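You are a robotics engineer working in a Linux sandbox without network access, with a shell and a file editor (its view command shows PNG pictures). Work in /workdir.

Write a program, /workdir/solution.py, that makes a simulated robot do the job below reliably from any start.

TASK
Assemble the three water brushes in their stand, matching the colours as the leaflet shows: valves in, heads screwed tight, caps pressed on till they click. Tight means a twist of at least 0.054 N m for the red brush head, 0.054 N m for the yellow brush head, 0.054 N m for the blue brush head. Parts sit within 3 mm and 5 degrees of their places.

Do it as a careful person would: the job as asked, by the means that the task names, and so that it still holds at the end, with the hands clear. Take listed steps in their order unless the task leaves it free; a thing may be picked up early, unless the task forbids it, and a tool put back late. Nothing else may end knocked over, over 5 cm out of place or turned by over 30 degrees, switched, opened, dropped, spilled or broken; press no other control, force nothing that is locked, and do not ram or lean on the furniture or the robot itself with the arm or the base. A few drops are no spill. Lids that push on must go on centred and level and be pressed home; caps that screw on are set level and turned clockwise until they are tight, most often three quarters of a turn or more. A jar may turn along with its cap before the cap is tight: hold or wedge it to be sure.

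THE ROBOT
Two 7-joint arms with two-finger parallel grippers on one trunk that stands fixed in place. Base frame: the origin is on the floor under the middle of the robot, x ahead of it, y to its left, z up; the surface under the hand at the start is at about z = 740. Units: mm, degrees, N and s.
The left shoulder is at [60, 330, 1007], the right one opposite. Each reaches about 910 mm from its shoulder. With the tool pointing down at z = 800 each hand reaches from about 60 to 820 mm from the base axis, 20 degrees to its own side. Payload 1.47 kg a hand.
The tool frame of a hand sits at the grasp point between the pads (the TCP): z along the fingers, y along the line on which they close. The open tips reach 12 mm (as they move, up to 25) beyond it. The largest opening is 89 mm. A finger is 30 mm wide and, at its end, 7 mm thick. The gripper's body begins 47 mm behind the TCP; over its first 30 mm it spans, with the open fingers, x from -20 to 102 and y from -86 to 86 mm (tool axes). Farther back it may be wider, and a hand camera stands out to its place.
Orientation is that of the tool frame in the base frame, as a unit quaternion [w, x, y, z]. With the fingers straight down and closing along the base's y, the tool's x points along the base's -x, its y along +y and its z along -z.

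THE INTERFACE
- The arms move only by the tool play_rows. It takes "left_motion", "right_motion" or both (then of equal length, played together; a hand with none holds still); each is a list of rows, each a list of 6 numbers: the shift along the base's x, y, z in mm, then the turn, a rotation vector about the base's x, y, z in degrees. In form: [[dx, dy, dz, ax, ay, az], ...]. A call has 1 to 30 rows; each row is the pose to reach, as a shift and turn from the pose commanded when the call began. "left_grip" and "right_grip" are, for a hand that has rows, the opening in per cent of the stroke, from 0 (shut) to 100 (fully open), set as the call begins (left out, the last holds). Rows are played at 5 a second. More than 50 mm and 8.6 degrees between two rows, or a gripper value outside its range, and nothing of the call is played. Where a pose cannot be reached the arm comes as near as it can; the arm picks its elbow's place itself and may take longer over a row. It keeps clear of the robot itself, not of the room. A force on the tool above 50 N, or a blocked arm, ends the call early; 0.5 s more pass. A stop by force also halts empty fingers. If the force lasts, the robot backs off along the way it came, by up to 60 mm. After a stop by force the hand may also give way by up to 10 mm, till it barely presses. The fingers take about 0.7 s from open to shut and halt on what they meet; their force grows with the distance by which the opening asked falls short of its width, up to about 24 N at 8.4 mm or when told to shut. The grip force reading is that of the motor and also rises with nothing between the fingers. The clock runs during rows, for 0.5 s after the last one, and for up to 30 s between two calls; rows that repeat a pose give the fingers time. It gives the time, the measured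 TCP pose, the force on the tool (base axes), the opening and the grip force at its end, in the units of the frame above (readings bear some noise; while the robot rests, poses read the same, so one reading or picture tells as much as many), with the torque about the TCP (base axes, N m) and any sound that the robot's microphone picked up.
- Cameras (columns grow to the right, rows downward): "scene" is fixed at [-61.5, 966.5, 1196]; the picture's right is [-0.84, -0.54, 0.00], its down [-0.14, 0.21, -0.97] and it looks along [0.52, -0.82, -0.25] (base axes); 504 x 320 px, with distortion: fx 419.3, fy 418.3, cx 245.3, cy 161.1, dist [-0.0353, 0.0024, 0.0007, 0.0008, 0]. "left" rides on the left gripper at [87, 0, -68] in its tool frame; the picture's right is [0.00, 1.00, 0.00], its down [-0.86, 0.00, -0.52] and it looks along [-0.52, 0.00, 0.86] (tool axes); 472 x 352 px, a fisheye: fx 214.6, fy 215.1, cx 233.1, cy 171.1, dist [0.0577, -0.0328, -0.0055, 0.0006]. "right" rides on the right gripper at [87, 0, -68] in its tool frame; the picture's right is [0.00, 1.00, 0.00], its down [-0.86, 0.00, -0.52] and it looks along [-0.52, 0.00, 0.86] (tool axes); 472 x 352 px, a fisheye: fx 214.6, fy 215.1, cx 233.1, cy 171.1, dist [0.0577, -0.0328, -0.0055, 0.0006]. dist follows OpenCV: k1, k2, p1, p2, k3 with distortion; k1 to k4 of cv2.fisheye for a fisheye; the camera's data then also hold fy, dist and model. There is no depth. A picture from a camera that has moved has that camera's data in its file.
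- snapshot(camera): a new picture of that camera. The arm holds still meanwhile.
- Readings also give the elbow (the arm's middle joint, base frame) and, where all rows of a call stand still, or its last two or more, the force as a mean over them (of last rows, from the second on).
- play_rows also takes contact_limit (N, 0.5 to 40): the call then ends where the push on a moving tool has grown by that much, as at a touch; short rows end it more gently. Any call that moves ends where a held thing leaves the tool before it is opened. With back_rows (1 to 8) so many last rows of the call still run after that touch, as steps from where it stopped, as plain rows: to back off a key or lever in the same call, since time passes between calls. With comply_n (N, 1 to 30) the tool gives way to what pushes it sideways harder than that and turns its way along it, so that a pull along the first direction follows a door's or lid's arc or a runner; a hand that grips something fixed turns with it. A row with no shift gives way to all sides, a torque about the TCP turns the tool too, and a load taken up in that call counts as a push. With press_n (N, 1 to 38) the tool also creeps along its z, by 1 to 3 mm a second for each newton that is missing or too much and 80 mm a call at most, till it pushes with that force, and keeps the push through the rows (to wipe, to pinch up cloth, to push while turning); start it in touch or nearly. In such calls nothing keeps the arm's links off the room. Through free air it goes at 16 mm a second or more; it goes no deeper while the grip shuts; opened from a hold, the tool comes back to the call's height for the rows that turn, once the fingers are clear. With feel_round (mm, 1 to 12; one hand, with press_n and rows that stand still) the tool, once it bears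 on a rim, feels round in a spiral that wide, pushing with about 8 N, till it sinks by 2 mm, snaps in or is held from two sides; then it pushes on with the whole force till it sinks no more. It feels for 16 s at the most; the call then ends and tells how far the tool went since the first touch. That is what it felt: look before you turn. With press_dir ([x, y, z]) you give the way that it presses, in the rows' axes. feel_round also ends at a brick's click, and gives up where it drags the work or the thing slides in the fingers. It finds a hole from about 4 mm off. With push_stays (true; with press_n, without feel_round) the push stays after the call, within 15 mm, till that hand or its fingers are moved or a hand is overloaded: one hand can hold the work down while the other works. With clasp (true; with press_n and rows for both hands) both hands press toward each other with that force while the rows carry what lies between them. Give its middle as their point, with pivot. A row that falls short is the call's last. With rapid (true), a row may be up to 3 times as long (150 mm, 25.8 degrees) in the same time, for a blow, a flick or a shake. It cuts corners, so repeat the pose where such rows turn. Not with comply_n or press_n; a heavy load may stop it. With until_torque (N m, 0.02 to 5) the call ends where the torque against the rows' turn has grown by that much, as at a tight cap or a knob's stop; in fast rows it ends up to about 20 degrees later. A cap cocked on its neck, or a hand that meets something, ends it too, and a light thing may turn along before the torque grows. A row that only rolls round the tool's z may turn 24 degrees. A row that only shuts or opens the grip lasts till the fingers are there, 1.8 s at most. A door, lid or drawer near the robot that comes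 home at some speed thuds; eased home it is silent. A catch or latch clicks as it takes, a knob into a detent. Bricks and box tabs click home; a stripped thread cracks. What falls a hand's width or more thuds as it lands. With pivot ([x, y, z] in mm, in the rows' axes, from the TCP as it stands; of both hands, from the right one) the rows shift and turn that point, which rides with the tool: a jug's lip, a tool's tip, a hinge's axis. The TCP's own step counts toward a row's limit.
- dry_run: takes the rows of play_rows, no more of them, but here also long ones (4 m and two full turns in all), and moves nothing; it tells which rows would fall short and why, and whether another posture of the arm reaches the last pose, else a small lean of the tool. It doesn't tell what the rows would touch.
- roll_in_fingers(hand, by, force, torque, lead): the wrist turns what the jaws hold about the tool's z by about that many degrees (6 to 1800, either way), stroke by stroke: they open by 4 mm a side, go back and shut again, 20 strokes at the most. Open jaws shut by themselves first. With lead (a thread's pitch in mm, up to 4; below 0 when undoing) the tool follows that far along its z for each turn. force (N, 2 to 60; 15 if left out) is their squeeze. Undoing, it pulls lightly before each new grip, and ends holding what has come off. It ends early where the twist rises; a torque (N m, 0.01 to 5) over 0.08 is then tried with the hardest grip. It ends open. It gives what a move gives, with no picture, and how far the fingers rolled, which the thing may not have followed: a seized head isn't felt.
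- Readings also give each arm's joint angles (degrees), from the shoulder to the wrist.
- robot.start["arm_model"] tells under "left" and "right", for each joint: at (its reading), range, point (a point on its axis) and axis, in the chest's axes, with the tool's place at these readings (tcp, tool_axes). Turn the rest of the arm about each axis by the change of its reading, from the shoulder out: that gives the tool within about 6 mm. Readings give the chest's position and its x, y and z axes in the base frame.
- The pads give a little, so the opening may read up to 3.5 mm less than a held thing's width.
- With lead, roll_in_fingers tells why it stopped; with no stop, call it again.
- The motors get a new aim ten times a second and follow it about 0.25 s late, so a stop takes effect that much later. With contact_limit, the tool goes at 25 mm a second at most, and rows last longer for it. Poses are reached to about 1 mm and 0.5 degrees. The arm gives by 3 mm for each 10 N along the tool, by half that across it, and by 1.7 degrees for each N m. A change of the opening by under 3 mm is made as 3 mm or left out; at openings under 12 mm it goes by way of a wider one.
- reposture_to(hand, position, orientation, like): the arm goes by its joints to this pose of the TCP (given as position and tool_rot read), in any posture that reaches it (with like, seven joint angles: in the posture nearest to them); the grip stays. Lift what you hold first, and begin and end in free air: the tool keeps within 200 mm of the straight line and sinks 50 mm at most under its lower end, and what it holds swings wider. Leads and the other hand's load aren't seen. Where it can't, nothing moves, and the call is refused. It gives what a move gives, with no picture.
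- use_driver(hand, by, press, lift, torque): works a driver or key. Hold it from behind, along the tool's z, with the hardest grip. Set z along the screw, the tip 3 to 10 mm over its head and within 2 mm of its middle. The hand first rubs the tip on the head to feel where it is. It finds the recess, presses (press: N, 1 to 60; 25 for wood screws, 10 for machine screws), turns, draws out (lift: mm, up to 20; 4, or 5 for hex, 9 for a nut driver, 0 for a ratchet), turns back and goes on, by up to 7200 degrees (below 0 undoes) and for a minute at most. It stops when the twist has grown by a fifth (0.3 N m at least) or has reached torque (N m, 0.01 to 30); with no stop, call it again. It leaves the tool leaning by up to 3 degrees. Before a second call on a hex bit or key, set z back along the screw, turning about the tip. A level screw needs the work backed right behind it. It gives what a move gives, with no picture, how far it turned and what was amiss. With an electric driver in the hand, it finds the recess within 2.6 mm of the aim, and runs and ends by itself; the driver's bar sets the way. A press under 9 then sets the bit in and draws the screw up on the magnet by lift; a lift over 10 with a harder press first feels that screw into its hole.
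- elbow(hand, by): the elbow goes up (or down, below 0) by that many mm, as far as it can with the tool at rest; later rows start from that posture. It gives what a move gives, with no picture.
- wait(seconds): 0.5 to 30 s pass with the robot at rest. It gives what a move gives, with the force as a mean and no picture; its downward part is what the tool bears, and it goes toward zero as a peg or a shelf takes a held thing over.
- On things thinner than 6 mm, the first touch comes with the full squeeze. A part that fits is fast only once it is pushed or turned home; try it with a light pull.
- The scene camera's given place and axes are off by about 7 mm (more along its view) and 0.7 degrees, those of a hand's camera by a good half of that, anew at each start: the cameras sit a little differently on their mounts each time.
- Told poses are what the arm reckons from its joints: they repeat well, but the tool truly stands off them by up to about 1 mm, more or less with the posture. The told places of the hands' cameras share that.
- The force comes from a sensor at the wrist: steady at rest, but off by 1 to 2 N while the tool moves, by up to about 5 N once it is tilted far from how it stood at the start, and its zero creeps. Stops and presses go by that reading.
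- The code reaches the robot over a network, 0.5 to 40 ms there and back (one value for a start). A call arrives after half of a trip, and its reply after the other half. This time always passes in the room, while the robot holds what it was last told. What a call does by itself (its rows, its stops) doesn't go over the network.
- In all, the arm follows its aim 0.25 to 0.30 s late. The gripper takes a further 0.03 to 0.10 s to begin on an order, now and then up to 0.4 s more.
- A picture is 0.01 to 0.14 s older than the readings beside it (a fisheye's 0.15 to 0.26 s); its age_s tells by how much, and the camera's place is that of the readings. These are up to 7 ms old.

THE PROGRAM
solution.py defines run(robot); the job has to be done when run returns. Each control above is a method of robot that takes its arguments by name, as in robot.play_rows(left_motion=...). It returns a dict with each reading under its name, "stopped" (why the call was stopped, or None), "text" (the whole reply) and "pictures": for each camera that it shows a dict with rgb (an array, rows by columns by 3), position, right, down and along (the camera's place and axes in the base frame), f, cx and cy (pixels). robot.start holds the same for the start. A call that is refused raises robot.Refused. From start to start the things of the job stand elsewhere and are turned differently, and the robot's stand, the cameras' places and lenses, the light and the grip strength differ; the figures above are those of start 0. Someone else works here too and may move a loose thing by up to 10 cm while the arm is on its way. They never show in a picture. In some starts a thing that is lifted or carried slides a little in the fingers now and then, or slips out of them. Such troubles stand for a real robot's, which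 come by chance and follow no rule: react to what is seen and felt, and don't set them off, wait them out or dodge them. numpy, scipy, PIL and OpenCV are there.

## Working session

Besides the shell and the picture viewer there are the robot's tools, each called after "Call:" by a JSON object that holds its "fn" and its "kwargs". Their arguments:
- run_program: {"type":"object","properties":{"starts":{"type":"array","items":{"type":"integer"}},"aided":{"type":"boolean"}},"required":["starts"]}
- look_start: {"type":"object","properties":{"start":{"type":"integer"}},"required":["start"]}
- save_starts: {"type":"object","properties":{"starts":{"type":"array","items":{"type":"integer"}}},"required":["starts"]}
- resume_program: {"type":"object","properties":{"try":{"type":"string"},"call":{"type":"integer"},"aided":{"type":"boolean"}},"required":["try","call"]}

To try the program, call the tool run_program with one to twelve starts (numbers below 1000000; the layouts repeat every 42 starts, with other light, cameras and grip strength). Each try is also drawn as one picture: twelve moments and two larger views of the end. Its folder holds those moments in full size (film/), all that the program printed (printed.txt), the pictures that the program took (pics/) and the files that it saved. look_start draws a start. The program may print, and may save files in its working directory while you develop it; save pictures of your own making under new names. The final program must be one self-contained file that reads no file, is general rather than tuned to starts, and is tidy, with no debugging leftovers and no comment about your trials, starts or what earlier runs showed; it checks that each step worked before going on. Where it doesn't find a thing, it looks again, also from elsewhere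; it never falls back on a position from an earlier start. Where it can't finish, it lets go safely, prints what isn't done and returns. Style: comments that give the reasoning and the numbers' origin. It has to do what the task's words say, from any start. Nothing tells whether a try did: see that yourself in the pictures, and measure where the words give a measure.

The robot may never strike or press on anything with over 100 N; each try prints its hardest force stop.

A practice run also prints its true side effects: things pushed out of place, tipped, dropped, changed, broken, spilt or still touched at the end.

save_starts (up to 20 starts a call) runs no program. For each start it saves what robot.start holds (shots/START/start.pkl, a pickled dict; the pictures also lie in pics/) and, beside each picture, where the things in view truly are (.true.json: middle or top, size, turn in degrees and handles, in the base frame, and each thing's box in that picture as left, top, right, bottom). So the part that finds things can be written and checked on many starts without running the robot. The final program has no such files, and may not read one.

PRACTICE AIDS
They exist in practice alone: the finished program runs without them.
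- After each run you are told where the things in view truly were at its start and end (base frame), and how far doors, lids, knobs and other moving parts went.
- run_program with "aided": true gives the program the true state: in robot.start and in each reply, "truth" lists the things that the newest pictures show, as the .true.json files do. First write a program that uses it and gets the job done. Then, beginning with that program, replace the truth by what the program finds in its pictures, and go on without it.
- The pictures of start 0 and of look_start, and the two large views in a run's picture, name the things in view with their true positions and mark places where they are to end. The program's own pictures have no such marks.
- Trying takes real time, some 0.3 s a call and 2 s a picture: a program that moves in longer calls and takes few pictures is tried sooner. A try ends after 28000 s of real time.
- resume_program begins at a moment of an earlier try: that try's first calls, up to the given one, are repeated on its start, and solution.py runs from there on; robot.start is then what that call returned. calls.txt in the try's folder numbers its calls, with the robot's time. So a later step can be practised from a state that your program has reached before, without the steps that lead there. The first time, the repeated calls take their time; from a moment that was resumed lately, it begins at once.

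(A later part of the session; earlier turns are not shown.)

```bash
cd /workdir; cat src/e_view.py src/f_fit.py src/g_find.py
```

```text
# ---------------------------------------------------------------- pictures

HUES = {"red": 0, "yellow": 46, "blue": 221}


def ramp(value, zero, one):
    return np.clip((value - zero) / (one - zero), 0, 1)


def sample(image, pixels):
    """The image at fractional pixels, given in an array of any shape."""
    flat = np.asarray(pixels, np.float32).reshape(1, -1, 2)
    values = [cv2.remap(image, flat[:, at:at + 32000], None, cv2.INTER_LINEAR, borderMode=cv2.BORDER_REPLICATE)
              for at in range(0, flat.shape[1], 32000)]   # OpenCV limits a map's sides
    return np.hstack(values).reshape(np.shape(pixels)[:-1] + image.shape[2:])


class View:
    """A picture of a hand's fisheye camera, with the place that it was taken from."""

    def __init__(self, picture, hand):
        self.hand, self.told_tool, self.opening = hand, hand.told_pose, hand.opening
        axes = np.column_stack([picture["right"], picture["down"], picture["along"]])
        # The camera's place is reckoned from the tool's, so that what is seen and where the tool goes agree.
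        self.told = Pose(self.told_tool(CAMERA.p), Rotation.from_matrix(axes).as_matrix())
        self.focal, self.centre = np.array([picture["f"], picture["fy"]]), np.array([picture["cx"], picture["cy"]])
        self.lens = picture["dist"]
        self.rgb, self.maps, self.covers = picture["rgb"], {}, []

    @property
    def pose(self):
        return Pose(self.told(self.hand.mount.p) + self.hand.bias, self.told.R @ self.hand.mount.R)

    @property
    def tool(self):
        return self.told_tool + self.hand.bias

    def project(self, points, pose=None):
        x, y, z = (pose or self.pose).local(np.reshape(points, (-1, 3))).T
        out = np.sqrt(x * x + y * y) + 1e-9
        off_axis = np.minimum(np.arctan2(out, z), 1.4)
        t, (k1, k2, k3, k4) = off_axis * off_axis, self.lens
        stretch = off_axis * (1 + t * (k1 + t * (k2 + t * (k3 + t * k4)))) / out
        pixels = np.array([x * stretch * self.focal[0] + self.centre[0], y * stretch * self.focal[1] + self.centre[1]]).T
        return pixels.reshape(np.shape(points)[:-1] + (2,))

    def scale(self, point):
        """Pixels per mm at a point."""
        return self.focal[0] / np.linalg.norm(point - self.pose.p)

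    def map(self, name):
        if name not in self.maps:
            self.maps[name] = self.make_map(name).astype(np.float32)
        return self.maps[name]

    def at(self, name, points):
        return sample(self.map(name), self.project(points))

    def make_map(self, name):
        """How much each pixel is like a material, from 0 to 1. With the table taken as neutral, the plastics have
        a saturation of 0.5 to 0.8; the wood has hue 33 and saturation 0.35."""
        if name == "rgb":
            return self.rgb / self.hand.white
        if name == "free":
            return self.free_pixels()
        hue, saturation, value = cv2.split(cv2.cvtColor(cv2.GaussianBlur(self.map("rgb"), (0, 0), 0.6), cv2.COLOR_RGB2HSV))
        saturation = saturation * value / (value + 6)   # the hue of nearly black pixels is only grain
        if name in HUES:
            off = np.abs((hue - HUES[name] + 180) % 360 - 180)
            strength = ramp(saturation + 0.014 * np.minimum(hue - 40, 12), 0.42, 0.58) if name == "yellow" \
                else ramp(saturation, 0.18, 0.45)
            # Closing fills the glint that runs along a round part.
            return cv2.morphologyEx(ramp(off, 24, 12) * strength, cv2.MORPH_CLOSE, np.ones((3, 3), np.uint8))
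        if name == "wood":
            return ramp(np.abs(hue - 31), 16, 8) * ramp(saturation, 0.1, 0.26)
        if name == "colourful":
            return ramp(saturation, 0.12, 0.35)
        if name == "dark":   # not bounded, so that it still tells black from the deep shadow at its foot
            return -1.5 * np.log(value + 4) - 1.5 * np.minimum(saturation, 0.3)
        # The black valves are darker or greyer than whatever is round them, in light and in shadow alike.
        blackness = -np.log(value + 4) - 2.5 * np.minimum(saturation, 0.3)
        size = int(np.clip(26 * self.focal[0] / max(self.told.p[2] - BOARD_TOP, 1), 15, 45))
        standing_out = cv2.morphologyEx(blackness, cv2.MORPH_TOPHAT, np.ones((size, size), np.uint8))
        blackest = cv2.dilate(cv2.blur(standing_out * self.map("free"), (3, 3)), np.ones((size // 2, size // 2), np.uint8))
        black = ramp(standing_out - np.clip(blackest - 0.8, 0, 0.6), 0.15, 0.65) * ramp(saturation, 0.3, 0.16) \
            * ramp(value / np.percentile(value, 85), 0.8, 0.55)
        # Blue blurred into wood looks grey too.
        return black * (1 - cv2.dilate(self.map("blue"), np.ones((5, 5), np.uint8)))

    def cover(self, pieces):
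        """From now on these convex pieces count as being in the way, like the hand."""
        self.covers += pieces
        self.maps.pop("free", None)

    def without_stand(self):
        """Covers the brushes and the stand's marks, which would pass for loose parts."""
        world = self.hand.cell.world
        self.cover([solid.pose(corners(np.zeros(3), 2 * solid.half)) for solid in world.brush_solids()])
        self.cover([world.stand(vertices) for vertices, _ in stand_marks(world)])
        return self

    def free_pixels(self):
        """1 inside the lens's circle wherever the hand itself is not in the way."""
        height, width = self.rgb.shape[:2]
        u, v = np.meshgrid(np.arange(width), np.arange(height))
        free = (np.hypot(u - self.centre[0], v - self.centre[1]) < 1.05 * self.focal[0]).astype(np.uint8)
        free[:2], free[int(self.centre[1] + 0.62 * self.focal[1]):] = 0, 0
        for vertices in [*map(self.tool, finger_boxes(self.opening)), *self.covers]:
            cv2.fillConvexPoly(free, cv2.convexHull(self.project(vertices).round().astype(np.int32)), 0)
        return cv2.erode(free, np.ones((3, 3), np.uint8))


# ---------------------------------------------------------------- laying a known shape over its edges in pictures

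def outline(pieces, pose, view):
    """The visible outline of convex pieces stacked along z: points in their axes, outward normals, and materials."""
    eye = pose.local(view.pose.p)
    axes = frame(np.mean([vertices.mean(axis=0) for vertices, _ in pieces], axis=0) - eye, unit([1, 0.37, 0.11]))

    def flat(points):   # as a pinhole camera that looks straight at the thing would see it
        v = (points - eye) @ axes
        return v[:, :2] / v[:, 2:]

    loops = [vertices[cv2.convexHull(flat(vertices).astype(np.float32), returnPoints=False).ravel()] for vertices, _ in pieces]
    loops = [np.vstack([loop, loop[:1]]) for loop in loops]
    depth = [np.abs(vertices[:, 2].mean() - eye[2]) for vertices, _ in pieces]
    points, normals, materials = [], [], []
    for i, loop in enumerate(loops):
        along = np.r_[0, np.cumsum(np.linalg.norm(np.diff(view.project(pose(loop)), axis=0), axis=1))]
        steps = np.arange(0.5, along[-1], 2.0)
        here, ahead = (np.column_stack([np.interp(s, along, loop[:, k]) for k in range(3)]) for s in (steps, steps + 0.4))
        for j, other in enumerate(loops):
            if j != i and (depth[j] < depth[i] or pieces[j][1] == pieces[i][1]):
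                rim = flat(other)
                outward = unit(np.diff(rim, axis=0) + 1e-12)[:, ::-1] * [1, -1]
                shown = ((flat(here)[:, None] - rim[:-1]) * outward).sum(axis=2).max(axis=1) > 0.5 / view.focal[0]
                here, ahead = here[shown], ahead[shown]
        points.append(here)
        normals.append(unit(view.project(pose(ahead)) - view.project(pose(here)) + 1e-9)[:, ::-1] * [1, -1])
        materials += [pieces[i][1]] * len(here)
    return np.vstack(points), np.vstack(normals), np.array(materials, object)


def edges(view, pixels, normals, materials, reach):
    """Along each normal, the offset of the nearest strong edge that has the material inside, and how clear it is."""
    steps = np.arange(-reach - 2, reach + 2.1, 0.5)
    lines = pixels[:, None] + steps[:, None] * normals[:, None]
    rgb = sample(view.map("rgb"), lines)
    slope = np.zeros(lines.shape[:2])
    slope[:, 1:-1] = np.linalg.norm(rgb[:, 2:] - rgb[:, :-2], axis=2) / (rgb.mean(axis=(1, 2))[:, None] + 25)
    right_way = np.full_like(slope, 0.4)
    for material in set(materials) - {None}:
        likeness = sample(view.map(material), lines[materials == material])
        right_way[materials == material, 4:-4] = np.clip(likeness[:, :-8] - likeness[:, 8:], 0.02, 1)
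    merit = np.sqrt(slope) * right_way * np.exp(-0.7 * (steps / reach) ** 2)
    merit[:, 1:-1] *= (slope[:, 1:-1] >= slope[:, 2:]) & (slope[:, 1:-1] >= slope[:, :-2])
    rows, best = np.arange(len(pixels)), merit[:, 4:-4].argmax(axis=1) + 4
    before, peak, after = (slope[rows, best + k] for k in (-1, 0, 1))
    offset = steps[best] + 0.25 * np.clip((before - after) / (before - 2 * peak + after - 1e-9), -2, 2)
    return offset, ramp(peak, 0.04, 0.14) * right_way[rows, best] * (merit[rows, best] > 0)


def shows(view, points, solids):
    """Which points are hidden neither by the hand nor by the given solids."""
    shown = view.at("free", points) > 0.99
    for solid in solids:
        shown &= ~solid.blocks(points, view.pose.p)
    return shown


def fit(pieces, pose, views, slack, pivot=np.zeros(3), reach=5.0, solids=(), masked=True):
    """Moves a shape until its outline lies on edges in all views. Slack tells how far (one sigma: mm along, then
    degrees about, its own axes) the given pose may be off at the pivot; reach is the first search's, in pixels.
    Returns the pose, and the share of the outline that then has an edge."""
    def moved(change):
        R = turn(change[3:], 1.0)
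        return pose @ Pose(pivot + change[:3] - R @ pivot, R)

    change, slack, support = np.zeros(6), np.maximum(slack, 1e-3), 0.0
    for radius in np.round(2 * np.geomspace(reach, 1.5, int(np.log2(reach) * 2))) / 2:
        now = moved(change)
        slopes, offsets, clear = [np.zeros((0, 6))], [[]], [[]]
        for view in views:
            points, normals, materials = outline(pieces, now, view)
            keep = shows(view, now(points), solids) if masked and len(points) else np.ones(len(points), bool)
            if keep.any():
                points, normals = points[keep], normals[keep]
                pixels, *shifted = view.project(now(points) + np.vstack([np.zeros(3), 0.1 * pose.R.T])[:, None])
                offset, clearness = edges(view, pixels, normals, materials[keep], radius)
                per_mm = ((shifted - pixels) * normals).sum(axis=2).T / 0.1
                slopes.append(np.hstack([per_mm, np.radians(np.cross((now(points) - now(pivot)) @ pose.R, per_mm))]))
                offsets.append(offset)
                clear.append(clearness)
        J, offsets, clear = np.vstack(slopes), np.concatenate(offsets), np.concatenate(clear)
        if not len(offsets):
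            break
        step = np.zeros(6)
        for width in (radius, radius / 2, radius / 3):   # reweighting lets go of edges that belong to other things
            weights = clear / (1 + ((offsets - J @ step) / width) ** 2) ** 2
            step = np.linalg.solve((J.T * weights) @ J + np.diag(slack ** -2), (J.T * weights) @ offsets - change / slack ** 2)
        change = change + step
        support = float((ramp(clear, 0, 0.35) * ramp(np.abs(offsets - J @ step), 1.4, 0.6)).mean())
    return moved(change), support


def best_fit(pieces, poses, *arguments):
    """A fit from each of several first guesses; a later guess has to be clearly better than the first."""
    fits = [fit(pieces, pose, *arguments) for pose in poses]
    best = max(fits, key=lambda result: result[1])
    return best if best[1] > fits[0][1] + 0.04 else fits[0]


# ---------------------------------------------------------------- finding the fixtures

class Plan:
    """The work area from above, on a grid with x down the rows and y along them."""
    LOW, HIGH = np.array([250.0, -660.0]), np.array([990.0, 600.0])

    def __init__(self, views, z, step=2.0):
        self.views, self.step = views, step
        x, y = np.meshgrid(*(np.arange(a, b, step) for a, b in zip(self.LOW, self.HIGH)), indexing="ij")
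        self.points = np.dstack([x, y, np.full_like(x, z)])
        self.pixels = [view.project(self.points) for view in views]
        # A near view counts for more than a far one.
        self.weights = [(sample(view.map("free"), pixels) > 0.99) * (300 / np.linalg.norm(self.points - view.pose.p, axis=2)) ** 3
                        for view, pixels in zip(views, self.pixels)]

    def layers(self, name):
        return [sample(view.map(name), pixels) for view, pixels in zip(self.views, self.pixels)]

    def mean(self, name):
        total = sum(weight * layer for weight, layer in zip(self.weights, self.layers(name)))
        return (total / (sum(self.weights) + 0.01)).astype(np.float32)

    def spots(self, name, inner, outer):
        """How much a disc of the material stands out from a ring that begins at the outer radius."""
        reach = int((outer + 4) / self.step)
        radius = self.step * np.hypot(*np.mgrid[-reach:reach + 1, -reach:reach + 1])
        disc, around = radius <= inner, (radius >= outer) & (radius <= outer + 4)
        return cv2.filter2D(self.mean(name), -1, disc / disc.sum() - around / around.sum())

    def peaks(self, score, apart, least, most):
        """The best (score, point) pairs that lie apart."""
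        score, found = score.copy(), []
        while len(found) < most and score.max() > least:
            at = np.unravel_index(score.argmax(), score.shape)
            found.append((float(score[at]), self.points[at]))
            cv2.circle(score, (int(at[1]), int(at[0])), int(apart / self.step), -1, -1)
        return found


def table_colour(views):
    """The table fills most of a view from high up, so the median tint of its well-lit pixels is the table's."""
    pixels = np.concatenate([view.rgb[20:200:4, 100:380:4].reshape(-1, 3) for view in views]).astype(float)
    pixels = pixels[(pixels.max(axis=1) < 250) & (pixels.max(axis=1) > 50)]
    return 3 * np.median(pixels / pixels.sum(axis=1, keepdims=True), axis=0)


def stand_marks(world):
    """The dots, and the mouths of the sockets that are still empty."""
    marks = [(ring(DOT_RADIUS, DOT_HEIGHT, x, DOT_OFFSET), colour) for colour, x in world.slots.items()]
    return marks + [(corners([x, 0, 0], [*SOCKET_SIZE, 0]), "dark") for colour, x in world.slots.items() if not world.built[colour]]


def dot_rows(view):
    """Where one view shows a red, a yellow and a blue dot in a row at the sockets' pitch, as (stand, slots) pairs."""
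    plan = Plan([view], STAND_TOP)
    for dots in itertools.product(*(plan.peaks(plan.spots(colour, 6, 10), 15, 0.15, 6) for colour in COLOURS)):
        for order, sign in itertools.product(((0, 1, 2), (1, 0, 2), (0, 2, 1)), (1, -1)):
            a, b, c = (dots[i][1] for i in order)
            if np.linalg.norm(a + c - 2 * b) < 10 and abs(np.linalg.norm(c - a) - 2 * SOCKET_PITCH) < 9:
                R = frame(Z, sign * (c - a))
                yield (Pose((a + b + c) / 3 - DOT_OFFSET * R[:, 1], R),
                       {COLOURS[i]: sign * (place - 1) * SOCKET_PITCH for place, i in enumerate(order)})


def find_stand(world, views):
    """Takes the row of dots that the most views bear out; the leaflet's print has such rows too. Each view gets
    its own fit, since a camera may not be calibrated yet. Tells if the stand was found."""
    options = []
    for pose, slots in itertools.chain(*map(dot_rows, views)):
        if slots == world.slots or not world.slots:
            trial = copy.copy(world)
            trial.stand, trial.slots = pose, slots
            fits = [fit(stand_marks(trial), pose, [view], [8, 8, 0, 0, 0, 3], reach=9, solids=trial.brush_solids()) for view in views]
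            options.append((sum(support ** 3 for _, support in fits), fits, slots))
    if not options or max(option[0] for option in options) < 0.5:
        return False
    _, fits, world.slots = max(options, key=lambda option: option[0])
    world.stand = max(zip(fits, views), key=lambda pair: pair[0][1] ** 2 * pair[1].scale(pair[0][0].p))[0][0]
    return True


def calibrate(hand, far, close):
    """Finds how the camera sits on the hand: the dots must be in the same place from every view. What is left of
    the stand's height is the arm's bias. Tells if all close views agree, which they don't if the stand was moved."""
    world = hand.cell.world

    def unpack(x):
        return Pose(x[:3], turn(x[3:6], 1.0)), world.stand.nudged(np.r_[x[6:9], 0, 0, x[9]])

    def misses(x):   # in units of the 0.4 mm that the arm's pose is good to; the mount is good to 4 mm and 0.6 degrees
        mount, stand = unpack(x)
        return np.concatenate([(view.project(stand(dot), view.told @ mount) - pixel) / view.scale(stand.p) / 0.4
                               for view, dot, pixel in sightings] + [x[:3] / 4, x[3:6] / 0.6])

    for _ in range(2):   # the first round's mount helps to find the dots that it missed
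        sightings = []
        for view, (colour, x) in itertools.product(far + close, world.slots.items()):
            dot = Pose(world.stand([x, DOT_OFFSET, DOT_HEIGHT]), world.stand.R)
            if shows(view, dot(ring(DOT_RADIUS + 2)), []).all():
                seen, support = fit([(ring(DOT_RADIUS), colour)], dot, [view], [8, 8, 0, 0, 0, 0], reach=min(13, 8 * view.scale(dot.p)))
                if support > 0.8:
                    sightings.append((view, [x, DOT_OFFSET, DOT_HEIGHT], view.project(seen.p)))
        if len(sightings) < 6:
            return False
        solution = least_squares(misses, np.zeros(10), loss="soft_l1", f_scale=2)
        hand.mount, stand = unpack(solution.x)
        world.stand = Pose([*stand.p[:2], STAND_TOP], stand.R)
        hand.bias = world.stand.p - stand.p
        for view in far + close:
            view.maps.pop("free")
    sizes = np.linalg.norm(solution.fun[:-6].reshape(-1, 2), axis=1)
    agreeing = [view for (view, _, _), size in zip(sightings, sizes) if size < 6]
    return len(close) >= 4 and all(view in agreeing for view in close)


def find_boards(views):
    """Squares of wood with bare table round them; the edges on top tell rails from pegs, and which way they run."""
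    plan = Plan(views, BOARD_TOP, 4.0)
    wood = np.maximum(plan.mean("wood"), 0.6 * plan.mean("colourful"))
    yaws, scores = np.arange(0, 90, 3), []
    for yaw in yaws:
        out = np.abs(grid(range(-42, 43), range(-42, 43)) * plan.step @ turn(Z, yaw)[:2, :2]).max(axis=1).reshape(85, 85) - Board.SIZE / 2
        inside, outside = (out < 0) & (out > -30), (out > 0) & (out < 16)
        scores.append(cv2.filter2D(wood, -1, inside / inside.sum() - outside / outside.sum()))
    boards = []
    for _, point in plan.peaks(np.max(scores, axis=0), 190, 0.5, 2):
        row, column = np.round((point[:2] - plan.LOW) / plan.step).astype(int)
        pose = Pose(point, turn(Z, yaws[np.argmax([score[row, column] for score in scores])]))
        best = sorted(views, key=lambda view: -view.scale(point))[:3]
        pose, _ = fit(Board(pose, False).pieces()[:1], pose, best, [4, 4, 0, 0, 0, 3])
        options = [Board(pose.nudged([0, 0, 0, 0, 0, yaw]), railed) for railed in (True, False) for yaw in (0, 90, 180, 270)]
        boards.append(max(options, key=lambda board: fit(board.pieces()[1:], board.pose, best, np.zeros(6), reach=1.5)[1]))
    return boards


def find_leaflet(views):
    """The leaning plane on which the print looks the same from all views, and the stretch of it that has print."""
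    prints = []
    for view in views:
        grey = np.log(view.map("rgb").min(axis=2) + 15)
        prints.append((cv2.GaussianBlur(grey, (0, 0), 1.3) - cv2.GaussianBlur(grey, (0, 0), 6)).clip(-0.15, 0.15) * view.map("free"))

    def sheet(x, yaw):
        return Pose([x, 0, TABLE], turn(Z, yaw) @ turn(Y, LEAFLET_LEAN) @ np.column_stack([-Y, Z, -X]))

    def agreement(x, yaw, step):
        across = np.arange(-500, 500, step)
        points = sheet(x, yaw)(grid(across, np.arange(45, 150, step), [0]))
        layers = np.array([sample(image, view.project(points)) for image, view in zip(prints, views)])
        return across, (layers.sum(axis=0) ** 2 - (layers ** 2).sum(axis=0)).reshape(len(across), -1).sum(axis=1)

    best = max(grid(np.arange(620, 940, 8), np.arange(-12, 13, 3)), key=lambda place: agreement(*place, 9)[1].sum())
    best = max(best + grid(np.arange(-8, 9, 2), np.arange(-3, 3.1, 0.75)), key=lambda place: agreement(*place, 5)[1].sum())
    across, printed = agreement(*best, 2)
    printed = np.sqrt(np.maximum(printed, 0))
    width = int(LEAFLET_SIZE[0] / 2) - 10   # the print has a margin of 10 mm
    middle = across[np.convolve(printed, np.ones(width), "same").argmax()]
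    # The print is lopsided, so the sheet's own edges have the last word.
    paper = [(corners([0, LEAFLET_SIZE[1] / 2, 0], [*LEAFLET_SIZE, 0]), None)]
    fits = [fit(paper, sheet(*best).nudged([middle + shift, 0, 0, 0, 0, 0]), views, [6, 1, 1, 0, 0.5, 0], reach=3)
            for shift in range(-36, 37, 8)]
    return max(fits, key=lambda result: result[1])[0]


def find_clutter(world, views):
    """Boxes over whatever else is big and colourful. Its height isn't seen, so it is taken as that of a folded shirt."""
    plan = Plan(views, TABLE + 10, 6.0)
    strange = plan.mean("colourful") > 0.6
    points = plan.points.reshape(-1, 3)
    for solid in world.solids():
        if solid not in world.clutter:
            strange &= solid.distance(points).reshape(strange.shape) > 8
    strange &= plan.mean("wood") < 0.4
    strange = cv2.morphologyEx(strange.astype(np.uint8), cv2.MORPH_OPEN, np.ones((6, 6), np.uint8))
    boxes = []
    for row in range(0, len(strange), 5):   # strips of 30 mm follow the outline closely enough
        ends = np.flatnonzero(np.diff(np.r_[0, strange[row:row + 5].max(axis=0), 0].astype(int))).reshape(-1, 2)
        for first, last in plan.LOW[1] + (ends - 0.5) * plan.step:
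            middle = np.array([plan.LOW[0] + (row + 2) * plan.step, (first + last) / 2, TABLE + 15])
            if could_lie_at(world, middle):
                boxes.append(Solid(Pose(middle, np.eye(3)), [15, (last - first) / 2, 15]))
                if last - first > 60:
                    boxes.append(Solid(Pose(middle + 30 * Z, np.eye(3)), [15, (last - first) / 2 - 25, 20]))
    return boxes
```

```bash
cd /workdir; cat src/h_parts.py src/i_plan.py
```

```text
# ---------------------------------------------------------------- finding the parts

# The stretches of each part that show its colour, as (from, to, radius).
SHOWN = {"barrel": [(0, 90, 9.5), (90, 102, 6.5)], "valve": [(0, 10, 3.6), (10, 21, 5.7)],
         "head": [(0, 27, 10)], "cap": [(0, 49, 9.5)]}
LYING_HEIGHT = {"barrel": 7.5, "valve": 5.7, "head": 10.0, "cap": 9.6}


def material_of(kind, colour):
    return "black" if kind == "valve" else colour


def likeness(kind, colour, middles, axes, views):
    """For many poses at once: how well the part's colour fills its shape, and stops at its sides and at both ends."""
    stretches, total, weight = SHOWN[kind], 0.0, 1e-6
    for view in views:
        scale = view.scale(middles[0])
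        margin, ray = max(2.5, 1.8 / scale), unit(middles - view.pose.p)
        side = unit(np.cross(axes, ray) + 1e-6)
        along, end_on = np.cross(ray, side), (axes * ray).sum(axis=1)[:, None, None]
        (bottom, _, low), (_, top, high) = stretches[0], stretches[-1]
        # Probes as (along the axis, to the side, past an end's face as it is seen, and a plain margin past that).
        wall = 0.7 * (kind == "head")   # neither end of a head has its colour, so its probes keep to the near wall
        groups = [[(z, k * r, wall * r, 0) for a, b, r in stretches for z in np.linspace(a + 2, b - 2, (b - a) // 8 + 2) for k in (-0.6, 0, 0.6)],
                  [(z, k * (r + margin), 0, 0) for a, b, r in stretches for z in np.linspace(a + 3, b - 3, (b - a) // 8 + 2) for k in (-1, 1)],
                  [(bottom, k * low, -low, -margin) for k in (-0.5, 0, 0.5)], [(top, k * high, high, margin) for k in (-0.5, 0, 0.5)]]
        means, seen = [], []
        for group in groups:
            z, out, face, past = np.array(group).T[:, None, :, None]
            past = past + face * (np.abs(end_on) if means else end_on)
            pixels = view.project(middles[:, None] + (z - MIDDLE[kind]) * axes[:, None] + out * side[:, None] + past * along[:, None])
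            free = sample(view.map("free"), pixels)
            means.append((sample(view.map(material_of(kind, colour)), pixels) * free).sum(axis=1) / (free.sum(axis=1) + 1e-6))
            seen.append(free.mean(axis=1))
        share = np.mean(seen, axis=0) ** 4 * scale ** 2
        total = total + share * (means[0] - 0.5 * means[1] - 0.3 * means[2] - 0.3 * means[3])
        weight = weight + share
    return total / (weight + 0.02)


def lay(kind, middle, axis):
    """The pose of a part with its x level."""
    R = frame(axis, np.cross(Z, axis) + 1e-6 * Y)
    return Pose(middle - MIDDLE[kind] * R[:, 2], R)


def gap_under(kind, middles, axes, supports):
    """For many poses at once: how far the part is over the table or the nearest support."""
    down = (axes * axes[:, 2:] - Z)[:, None]
    z, radius = np.array([(z, min(r, LYING_HEIGHT[kind])) for a, b, r in SHOWN[kind] for z in np.linspace(a, b, (b - a) // 6 + 1)]).T
    underside = (middles[:, None] + (z - MIDDLE[kind])[:, None] * axes[:, None] + radius[:, None] * down).reshape(-1, 3)
    gaps = np.min([underside[:, 2] - TABLE] + [solid.distance(underside) for solid in supports], axis=0)
    return gaps.reshape(len(middles), -1).min(axis=1)


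def unrest(kind, middles, axes, supports):
    """A penalty for poses that float, sink into their support, or lean: nearly all parts lie flat or stand."""
    gap = gap_under(kind, middles, axes, supports)
    return 0.02 * np.clip(gap - 1, 0, 10) + 0.05 * np.maximum(-gap - 1, 0) + 0.2 * np.abs(axes[:, 2]) * np.linalg.norm(axes[:, :2], axis=1)


def search(world, kind, colour, point, views, spread):
    """The likeliest pose near a point, lying, leaning or standing, as (likeness, middle, axis)."""
    supports = near(world.supports(), point, SHOWN[kind][-1][1] / 2 + spread + 10)
    ways = [heading(yaw) for yaw in range(0, 180 if kind in ("head", "cap") else 360, 20)]
    poses = [(point + [x, y, z], way) for x, y in grid(*[np.linspace(-spread, spread, 4)] * 2) for z in (-9, 0, 9) for way in ways + [Z]]
    middles, axes = np.array(poses).transpose(1, 0, 2)
    rng, size = np.random.default_rng(0), np.array([[spread / 3, spread / 3, 3.5], [0.2, 0.2, 0.2]])
    for round_ in range(6):   # each round scatters new poses round the best ones, less widely than the last
        scores = likeness(kind, colour, middles, axes, views) - unrest(kind, middles, axes, supports)
        order = np.argsort(-scores)[:10]
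        best = scores[order[0]], middles[order[0]], axes[order[0]]
        if best[0] < 0.15 + 0.05 * round_:
            break
        noise = rng.normal(size=(2, 160, 3)) * size[:, None]
        noise[:, :10], noise[1, 80:, 2] = 0, 0
        middles, axes = np.tile(middles[order], (16, 1)) + noise[0], unit(np.tile(axes[order], (16, 1)) + noise[1])
        size *= 0.68
    return best


def closed_end(cap, views):
    """Above 0 if the cap's top looks like its closed end, which has an opaque band of fuller colour than the tube."""
    votes = 0.0
    for view in views:
        facing = frame(cap.pose.axis, view.pose.p - cap.middle)
        points = np.array([[cap.pose(z * Z) + 9.5 * facing @ heading(around) for around in (-50, -30, -10, 10, 30, 50)]
                           for z in (LENGTH["cap"] - 2.2, LENGTH["cap"] - 8, 2.2, 8)])
        rgb = view.at("rgb", points)
        fullness = np.log(np.ptp(rgb, axis=2) + 5)
        if view.at("free", points).min() > 0.99:
            side_on = np.linalg.norm(np.cross(cap.pose.axis, unit(view.pose.p - cap.middle)))
            votes += np.median(fullness[0] - fullness[1] - fullness[2] + fullness[3]) * (side_on * view.scale(cap.middle)) ** 2
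    return votes


def nose_end(head, views, solids):
    """Above 0 if the head's top looks like its nose: the end that faces a camera is white there, or else a dark bore."""
    votes = 0.0
    for view in views:
        toward = unit(view.pose.p - head.middle)
        facing, end_on = frame(head.pose.axis, toward), toward @ head.pose.axis
        face = head.middle + np.sign(end_on) * MIDDLE["head"] * head.pose.axis + np.outer([-3, 0, 3], facing[:, 1])
        wall = np.array([head.middle + 10 * facing @ heading(around) for around in (-45, -20, 20, 45)])
        if shows(view, np.vstack([face, wall]), solids).all():
            whiter = np.log((np.median(view.at("rgb", face).min(axis=1)) + 5) / (np.median(view.at("rgb", wall).min(axis=1)) + 5))
            pixels = 10 * abs(end_on) * view.scale(head.middle)   # half the face's width, as it is seen
            votes += np.sign(end_on) * np.clip(whiter - 0.25, -0.4, 0.4) * ramp(pixels, 2, 8)
    return votes


def trace(part, views, solids=()):
    """The part moved onto its edges, and their support. One that nearly lies flat or stands straight does so exactly."""
    kind, pivot = part.kind, MIDDLE[part.kind] * Z
    pose, _ = fit(part.pieces(), part.pose, views, [3, 2, 3, 7, 10, 3], pivot, max(3.0, 4 * views[0].scale(part.middle)), solids)
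    slant, nearly = angle(pose.axis, Z), 14 if kind == "valve" else 5
    slack = [2, 2, 2, 5, 5, 3]
    if abs(slant - 90) < nearly:
        pose, slack = lay(kind, pose(pivot), pose.axis * [1, 1, 0]), [2, 2, 2, 0, 5, 0]
    elif abs(slant - 90) > 90 - nearly:
        pose, slack = lay(kind, pose(pivot), Z * np.sign(pose.axis[2])), [2, 2, 2, 0, 0, 0]
    pose, support = fit(part.pieces(), pose, views, slack, pivot, 2.5, solids)
    return part.at(pose), support


def identify(kind, colour, middle, axis, views, solids=()):
    """Fits the part both ways round, and returns the better one with its edges' support."""
    options, ways = [], [axis, -axis]
    if kind == "valve":   # so stubby that its colour says little about its slant
        level = unit(axis * [1, 1, 0] + 1e-6 * X)
        ways = [Z] + [level * sign * np.cos(slant) + Z * np.sin(slant) for sign in (1, -1) for slant in (-0.7, 0, 0.7)]
        ways = [way for way in ways if abs(way @ axis) > 0.6]
    for way in ways:
        shift = (way - axis) * (MIDDLE[kind] - SHOWN[kind][-1][1] / 2)
        part, support = trace(Part(kind, colour, lay(kind, middle + shift, way)), views, solids)
        if kind == "cap":
            hint = closed_end(part, views)
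        elif kind == "head":
            hint = nose_end(part, views, solids) + fit(part.pieces()[1:], part.pose, views, [0.5, 0.5, 1, 3, 3, 0], MIDDLE[kind] * Z, 2, solids)[1]
        else:
            hint = 0.5 * likeness(kind, colour, part.middle[None], part.pose.axis[None], views)[0]
        slanted = abs(part.pose.axis[2]) * np.linalg.norm(part.pose.axis[:2])
        options.append((support + hint - 0.3 * slanted, support, part))
    _, support, part = max(options, key=lambda option: option[0])
    return part, support


def could_lie_at(world, point):
    """False for the leaflet's print, for points inside the stand, and for those in the air beside it."""
    on_leaflet = world.leaflet.local(point)
    over_stand = np.all(np.abs(world.stand.local(point) - STAND_OFFSET * Y)[:2] < STAND_SIZE[:2] / 2)
    return not (abs(on_leaflet[0]) < LEAFLET_SIZE[0] / 2 and on_leaflet[2] < 0) and over_stand == (point[2] > STAND_TOP)


def overlap(part, other):
    cores = part.pose(np.outer(np.linspace(3, SHOWN[part.kind][-1][1] - 3, 8), Z))
    return min(solid.distance(cores).min() for solid in other.solids()) < 1


def nearest_views(world, views, point, count):
    """The nearest views that have the point in sight."""
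    views = [view for view in views if shows(view, point[None], world.fixtures())[0]]
    return sorted(views, key=lambda view: -view.scale(point))[:count]


def doubt(world, point):
    """Counts against places that have misled before, and against the folds and shadows of other things."""
    return 0.4 * sum(np.linalg.norm(point - place) < 12 for place in world.mistaken) + 0.2 * (point[2] > STAND_TOP) \
        + 0.25 * bool(near(world.clutter, point, 20))


def find_parts(world, views, wanted):
    """Looks over the table and the stand's top for the wanted (kind, colour) pairs; the best matches get their
    places first."""
    plans, options = [Plan(views, BOARD_TOP + 9), Plan(views, STAND_TOP + 9)], []
    for kind, colour in dict.fromkeys(wanted):
        disc, apart, most = (("black", 4, 10), 14, 16) if kind == "valve" else ((colour, 7, 18), 22, 9)
        peaks = [peak for plan in plans for peak in plan.peaks(plan.spots(*disc), apart, 0.15, 40) if could_lie_at(world, peak[1])]
        peaks.sort(key=lambda peak: doubt(world, peak[1]) - peak[0])
        sights = [(point, nearest_views(world, views, point, 3)) for _, point in peaks[:most]]
        guesses = [(*search(world, kind, colour, point, best, 24 if kind == "barrel" else 9), best) for point, best in sights if best]
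        parts = []
        for score, middle, axis, best in sorted(guesses, key=lambda guess: doubt(world, guess[1]) - guess[0]):
            if score > 0.35 and len(parts) <= wanted.count((kind, colour)) and could_lie_at(world, middle) \
                    and all(np.linalg.norm(middle - part.middle) > 7 for part in parts):
                part, support = identify(kind, colour, middle, axis, best, world.fixtures())
                parts.append(part)
                options.append((score + 0.5 * support - doubt(world, middle), part))
    found, missing = [], list(wanted)
    for score, part in sorted(options, key=lambda option: -option[0]):
        if (part.kind, part.colour) in missing and not any(overlap(part, other) or overlap(other, part) for other in found):
            missing.remove((part.kind, part.colour))
            found.append(part)
    return found


# ---------------------------------------------------------------- choosing how to hold a part

WIDTH = {"barrel": 20.0, "valve": 11.4, "head": 20.0, "cap": 19.0}
# The stretch of each part's axis that the pads may bear on, and the length of it that makes a good hold.
BEARING = {"barrel": (52, 87, 18), "valve": (10, 19, 8), "head": (0, 26, 16), "cap": (12, 47, 16)}
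PAD_LENGTH = 32.0
# A short part that lies along a wall can still be pinched aslant or by its ends, if only to be moved.
SKEWS = {"valve": (30, -30, 60, -60, 90), "cap": (90,)}
# Heights of a part's foot over its seat: where it meets the brush or the stand, and where it is let go.
ENTRY = {"barrel": 28.0, "valve": 10.0, "head": 24.0, "cap": 36.0}
REST = {"barrel": 0.0, "valve": 0.0, "head": 6.0, "cap": 0.0}


def tool_on_part(kind, pitch, side, out, along):
    """The tool in a part's axes, with the hand on the part's +y side. Pitch is 0 for a hand that comes along the
    axis from the top, and 90 for one square to it. Side 1 has the camera toward the top. The fingertips' middle is
    so far out from the axis and along it."""
    fingers = turn(X, -pitch) @ -Z
    return Pose(out * Y + along * Z - tip_depth(WIDTH[kind]) * fingers, frame(fingers, side * (turn(X, -pitch) @ -Y)))


def rooms(points, shifts, solids, table=True):
    """The least gap of the points to the solids and the table, for each of many shifts."""
    moved = (points + shifts[:, None]).reshape(-1, 3)
    gaps = [moved[:, 2] - (TABLE if table else 0)] + [solid.distance(moved) for solid in solids]
    return np.min(gaps, axis=0).reshape(len(shifts), -1).min(axis=1)


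@functools.lru_cache(maxsize=None)
def holds(kind, pitch, to_put):
    """The ways that the pads can bear on a part at a pitch, as rows of (out, along, merit). They must reach past its
    axis, or they squeeze it out; a hold that is to put the part in must keep them off what the part goes into."""
    first, last, enough = BEARING[kind]
    table = grid([0], np.arange(-9, 7.1, 0.75 if pitch else 3), np.arange(first - 10, last + 13, 1 if kind == "valve" else 2))
    tool = tool_on_part(kind, pitch, 1, 0, 0)
    x, _, z = tool.local(np.outer(np.arange(first + 0.5, last), Z) - table[:, None]).transpose(2, 0, 1)
    back = tip_depth(WIDTH[kind]) - z
    inside = np.minimum(np.minimum(FINGER_HALF_WIDTH - np.abs(x), PAD_LENGTH - back) + 3, back)
    bearing = ramp(inside, 0, 3).sum(axis=1) / enough
    merit = np.minimum(bearing, 1) + 0.015 * np.minimum(inside.max(axis=1), 7) - 0.008 * np.abs(x.mean(axis=1))
    usable = bearing > 0.4
    if to_put:
        world = World()
        world.stand, world.slots = Pose(STAND_TOP * Z, np.eye(3)), {"red": 0.0}
        world.built["red"], world.fast = KINDS[:KINDS.index(kind)], {("head", "red")}
        fingers = (world.seat(kind, "red") @ tool)(finger_balls(WIDTH[kind])[:, :3]) + Z * REST[kind]
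        merit -= 0.2 * (rooms(fingers, table, world.solids()) < 1)
        usable &= rooms(fingers + Z * (3 if kind == "valve" else 0), table, world.solids()) > 1   # a valve is pressed home later
    return np.column_stack([table[:, 1:], merit])[usable]


class Grasp:
    """A tool pose on a part, the part in tool axes, the opening to come down with, and how good all that is."""

    def __init__(self, tool, held, opening, merit):
        self.tool, self.held, self.opening, self.merit = tool, held, opening, merit


def best_hold(table, pose, tool, width, opening, solids):
    """Of the holds at one pitch and roll, the best that leaves the fingers 1.2 mm of room, as (merit, out, along)."""
    fingers = tool(np.vstack([finger_balls(opening), finger_balls(width)])[:, :3])
    tips = fingers.reshape(2, -1, 14, 3)[[0, 1], :, [2, 0]].reshape(-1, 3)   # outer edges when open, inner when shut
    # The tips' edges alone sift out most holds; the rest are tried with the whole fingers and the tips' way down.
    for points in (tips, np.vstack([fingers] + [tips + Z * up for up in (7, 14, 21)])):
        room = rooms(points, table[:, :2] @ pose.R[:, 1:].T, solids)
        merits = table[:, 2] + 0.07 * np.minimum(room, 3)
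        order = [i for i in np.argsort(-merits) if room[i] >= 1.2][:14]
        if not order:
            return None
        best, table = (merits[order[0]], *table[order[0], :2]), table[order]
    return best


def pinched(part, roll, skew):
    """What the pads close on, as (kind, pose, width). Aslant, that is a stub across the part's middle, as long as a
    valve's body and as thick as the part is that way."""
    if not skew:
        return part.kind, part.pose.nudged([0, 0, 0, 0, 0, roll]), WIDTH[part.kind]
    stub = lay("valve", part.pose(LENGTH[part.kind] / 2 * Z), heading(heading_of(part.pose.axis) + skew))
    across = stub.local(part.vertices())[:, 0]
    return "valve", stub.nudged([0, 0, 0, 0, 0, roll]), round(2 * np.abs(across).max())


def grasps(world, part, to_put=True):
    """Grasps that leave the fingers and the palm room, the best first."""
    solids = near(world.solids(skip=[part]), part.middle, 260)
    close = near(solids, part.middle, 40 + LENGTH[part.kind] / 2)
    standing = abs(part.pose.axis[2]) > 0.7
    rolls = (0, 180) if part.kind == "barrel" else range(0, 360, 15) if standing else (0, 12, -12, 22, -22, 32, -32)
    ways = list(itertools.product((0, 20, 35, 45, 60, 70, 80, 90) + (() if to_put else (105, 120, 135, 160, 180)), rolls, [0]))
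    if not (to_put or standing):
        ways += itertools.product((60, 80, 90, 105, 120), (0, 8, -8), SKEWS.get(part.kind, ()))
    found = []
    for (pitch, roll, skew), spare in itertools.product(ways, (9, 4)):
        kind, pose, width = pinched(part, roll, skew)
        tool, table = pose @ tool_on_part(kind, pitch, 1, 0, 0), holds(kind, pitch, to_put)
        hold = tool.axis[2] < -0.55 and len(table) and best_hold(table, pose, tool, width, width + spare, close)
        for side in (1, -1) if hold else ():
            grip = tool_on_part(kind, pitch, side, *hold[1:])
            room = clearance(placed(palm_balls(width + spare), pose @ grip), solids + part.solids())
            if room >= 4 and (pitch or side == 1):
                # A hand that is nearly upright at the table and slants down at the stand has most room in both
                # places; with its camera on the top's side, it looks down on what the part goes into.
                awkward = (0.004 * pitch if standing else 0.009 * abs(pitch - 70) + 0.005 * abs(roll)) \
                    + 0.25 * (side < 0 and to_put) + 0.2 * bool(skew) + 0.15 * (spare < 5) + 0.02 * max(10 - room, 0)
                held = (pose @ grip).inverse() @ (part.pose if skew else pose)
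                found.append(Grasp(pose @ grip, part.at(held), width + spare, hold[0] - awkward))
    return sorted(found, key=lambda grasp: -grasp.merit)


def postures_along(hand, poses, opening, solids):
    """(cost, joints at the first pose) for poses that are passed in straight moves, or None."""
    palm = palm_balls(opening)
    found = all(map(hand.arm.may_reach, poses)) and clearance(placed(palm, poses[-1]), solids) >= 3 \
        and hand.posture(poses[-1], solids, need=3, tool_balls=palm)
    if found:
        cost, joints = found
        for pose in poses[-2::-1]:
            joints = hand.arm.solve(pose, joints, margin=10)
            if joints is None or hand.room(joints, solids, palm) < 3:
                return None
        return cost, joints
    return None


def approach(held, seat, aside):
    """The tool's poses for putting a part in: drawn back and aside, so that neither the fingers nor the part hide
    the place; risen from there; over the place; and home."""
    home = seat @ held.pose.inverse()
    over = home + Z * (ENTRY[held.kind] + 12)
    back = home + (home.R @ [0, 42 * aside, -50] + Z * {"barrel": 48, "valve": 30, "head": 35, "cap": 5}[held.kind])
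    return back, back + Z * max(over.p[2] - back.p[2], 0), over, home + Z * REST[held.kind]


def plan_put(hand, held, colour):
    """The joints to begin from, the seat's turn about its axis and the side to look from, or None. Only a barrel's
    turn is bound."""
    world, options = hand.cell.world, []
    others = world.solids(skip_brush=colour)
    balls = np.vstack([finger_balls(WIDTH[held.kind] + 12), palm_balls(WIDTH[held.kind] + 12)])
    laden = np.vstack([balls, held.balls()])
    for yaw, aside in grid((0, 180) if held.kind == "barrel" else range(0, 360, 15), (-1, 1)):
        seat = world.seat(held.kind, colour).nudged([0, 0, 0, 0, 0, yaw])
        back, risen, over, home = poses = approach(held, seat, aside)
        room = min(clearance(placed(balls, home), others), *(clearance(placed(laden, pose), others) for pose in (back, risen.toward(over, 0.5), over)))
        if room >= 4:
            hidden = any(solid.blocks(seat(ENTRY[held.kind] * Z)[None], back(CAMERA.p))[0] for solid in world.brush_solids(but=colour))
            awkward = angle(seat.R[:, 1], (hand.arm.points[0] - seat.p) * [1, 1, 0])
            options.append((awkward - 3 * min(room, 18) + 60 * hidden + hand.cell.whim(80), yaw, aside, poses))
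    reached = []
    for cost, yaw, aside, poses in sorted(options, key=lambda option: option[0])[:16]:
        found = len(reached) < 4 and postures_along(hand, poses, WIDTH[held.kind], world.solids())
        if found:
            reached.append((cost + 0.3 * (found[0] + hand.arm.strain(found[1])), found[1], yaw, aside))
    return min(reached, key=lambda option: option[0])[1:] if reached else None


HOVER = 55.0   # a part that is so far under the fingertips shows above them in the picture


def plan_pick(hand, part, colour=None):
    """The best grasp that the arm can make, and that can put the part into that colour's place if one is given,
    with the joints to hover over it. None if there is none."""
    world, can_put, options = hand.cell.world, {}, []
    solids = world.solids(skip=[part])
    rated = [(grasp.merit - hand.cell.whim(0.3), grasp) for grasp in grasps(world, part, colour is not None)]
    for merit, grasp in sorted(rated, key=lambda option: -option[0])[:60]:
        if options and merit < options[0][0]:
            break
        slant = tuple(grasp.held.pose.axis.round(2))
        if can_put.get(slant, True):
            found = postures_along(hand, [grasp.tool + HOVER * Z, grasp.tool], grasp.opening, solids)
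            if found and slant not in can_put:
                can_put[slant] = colour is None or plan_put(hand, grasp.held, colour) is not None
            if found and can_put[slant]:
                options.append((merit - 0.0004 * found[0], grasp, found[1]))
                options.sort(key=lambda option: -option[0])
                if len(options) == 4:
                    break
    return options[0][1:] if options else None


SHOVE = 40.0   # this far from a wall, the fingers fit round any part


def behind(part, way, R):
    """Poses with those axes from which shut fingers push a part that way, each with a cost. They are 2 mm behind it;
    best low down and squarely behind its middle, else off to a side, or so high that they pass over a board's edge."""
    fingers, across, heights = finger_balls(0)[:, :3] @ R.T, np.cross(Z, way), part.vertices()[:, 2]
    edge = fingers[fingers[:, 2] < fingers[:, 2].min() + 4]
    front = np.vstack([edge, fingers[::3], edge + 7 * Z, edge + 14 * Z])
    for aside, up in grid((0, 4, -4, 9, -9), (2, 11)):
        if abs(aside) < np.ptp(edge @ across) / 2 - 2 and up < np.ptp(heights) - 6:
            at = part.pose(LENGTH[part.kind] / 2 * Z) - edge.mean(axis=0) + aside * across
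            at[2] = max(heights.min(), TABLE) + up - edge[:, 2].min()
            places = at - np.outer(np.arange(8, LENGTH[part.kind] / 2 + 34, 2), way)
            clear = rooms(front, places, part.solids(), table=False) > 2
            yield Pose(places[clear.argmax()], R), 0.6 * abs(aside) + 0.4 * up


def plan_shove(hand, part):
    """A straight push that takes a part away from other things, and nearer if the hand can't stand upright over it
    (from 700 mm out), as (joints to hover with, first pose, the way), or None. On the way the part may slide along
    a wall, and loose parts may be pushed aside."""
    world, fingers = hand.cell.world, finger_balls(0)[::3, :3]
    body, out = part.vertices(), (part.middle - hand.arm.points[0]) * [1, 1, 0]
    close, fixed = (near(world.solids(skip), part.middle, LENGTH[part.kind] + 2 * SHOVE) for skip in ([part], world.loose))
    tall = [solid for solid in close if solid.pose.p[2] + solid.reach[2] > part.middle[2]]
    options = []
    for way in map(heading, heading_of(part.pose.axis) + np.arange(0, 360, 15)):
        path = np.outer(np.linspace(0, SHOVE, 8), way)
        if rooms(body + 3 * Z, path, fixed).min() < -2.5:
            continue
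        gain = min(rooms(body, path[-1:], tall, table=False)[0], 30) - 0.6 * max(np.linalg.norm(out + path[-1]) - 700, 0) \
            + 3 * min(rooms(body + 3 * Z, path, close).min(), 0)
        for lean, yaw in grid((0, 22, 35, 48), (0, 90)):
            R = turn(np.cross(unit(out), Z), lean) @ frame(-Z, heading(heading_of(way) + yaw))
            for first, cost in behind(part, way, R):
                if rooms(first(fingers), np.outer([0, 10, 20], Z), close).min() > 1 and rooms(first(fingers), path, fixed).min() > 1:
                    merit = gain - cost - 0.1 * lean - 4 * (yaw == 0) + 2 * min(rooms(first(fingers), path, close).min(), 0)
                    options += [(merit - hand.cell.whim(20), first.nudged([0, 0, 0, 0, 0, flip]), way) for flip in (0, 180)]
    solids = world.solids(skip=[part])
    for _, first, way in sorted(options, key=lambda option: -option[0]):
        found = postures_along(hand, [first + HOVER * Z, first, first + SHOVE * way], 0, solids)
        if found:
            return found[1], first, way
    return None
```

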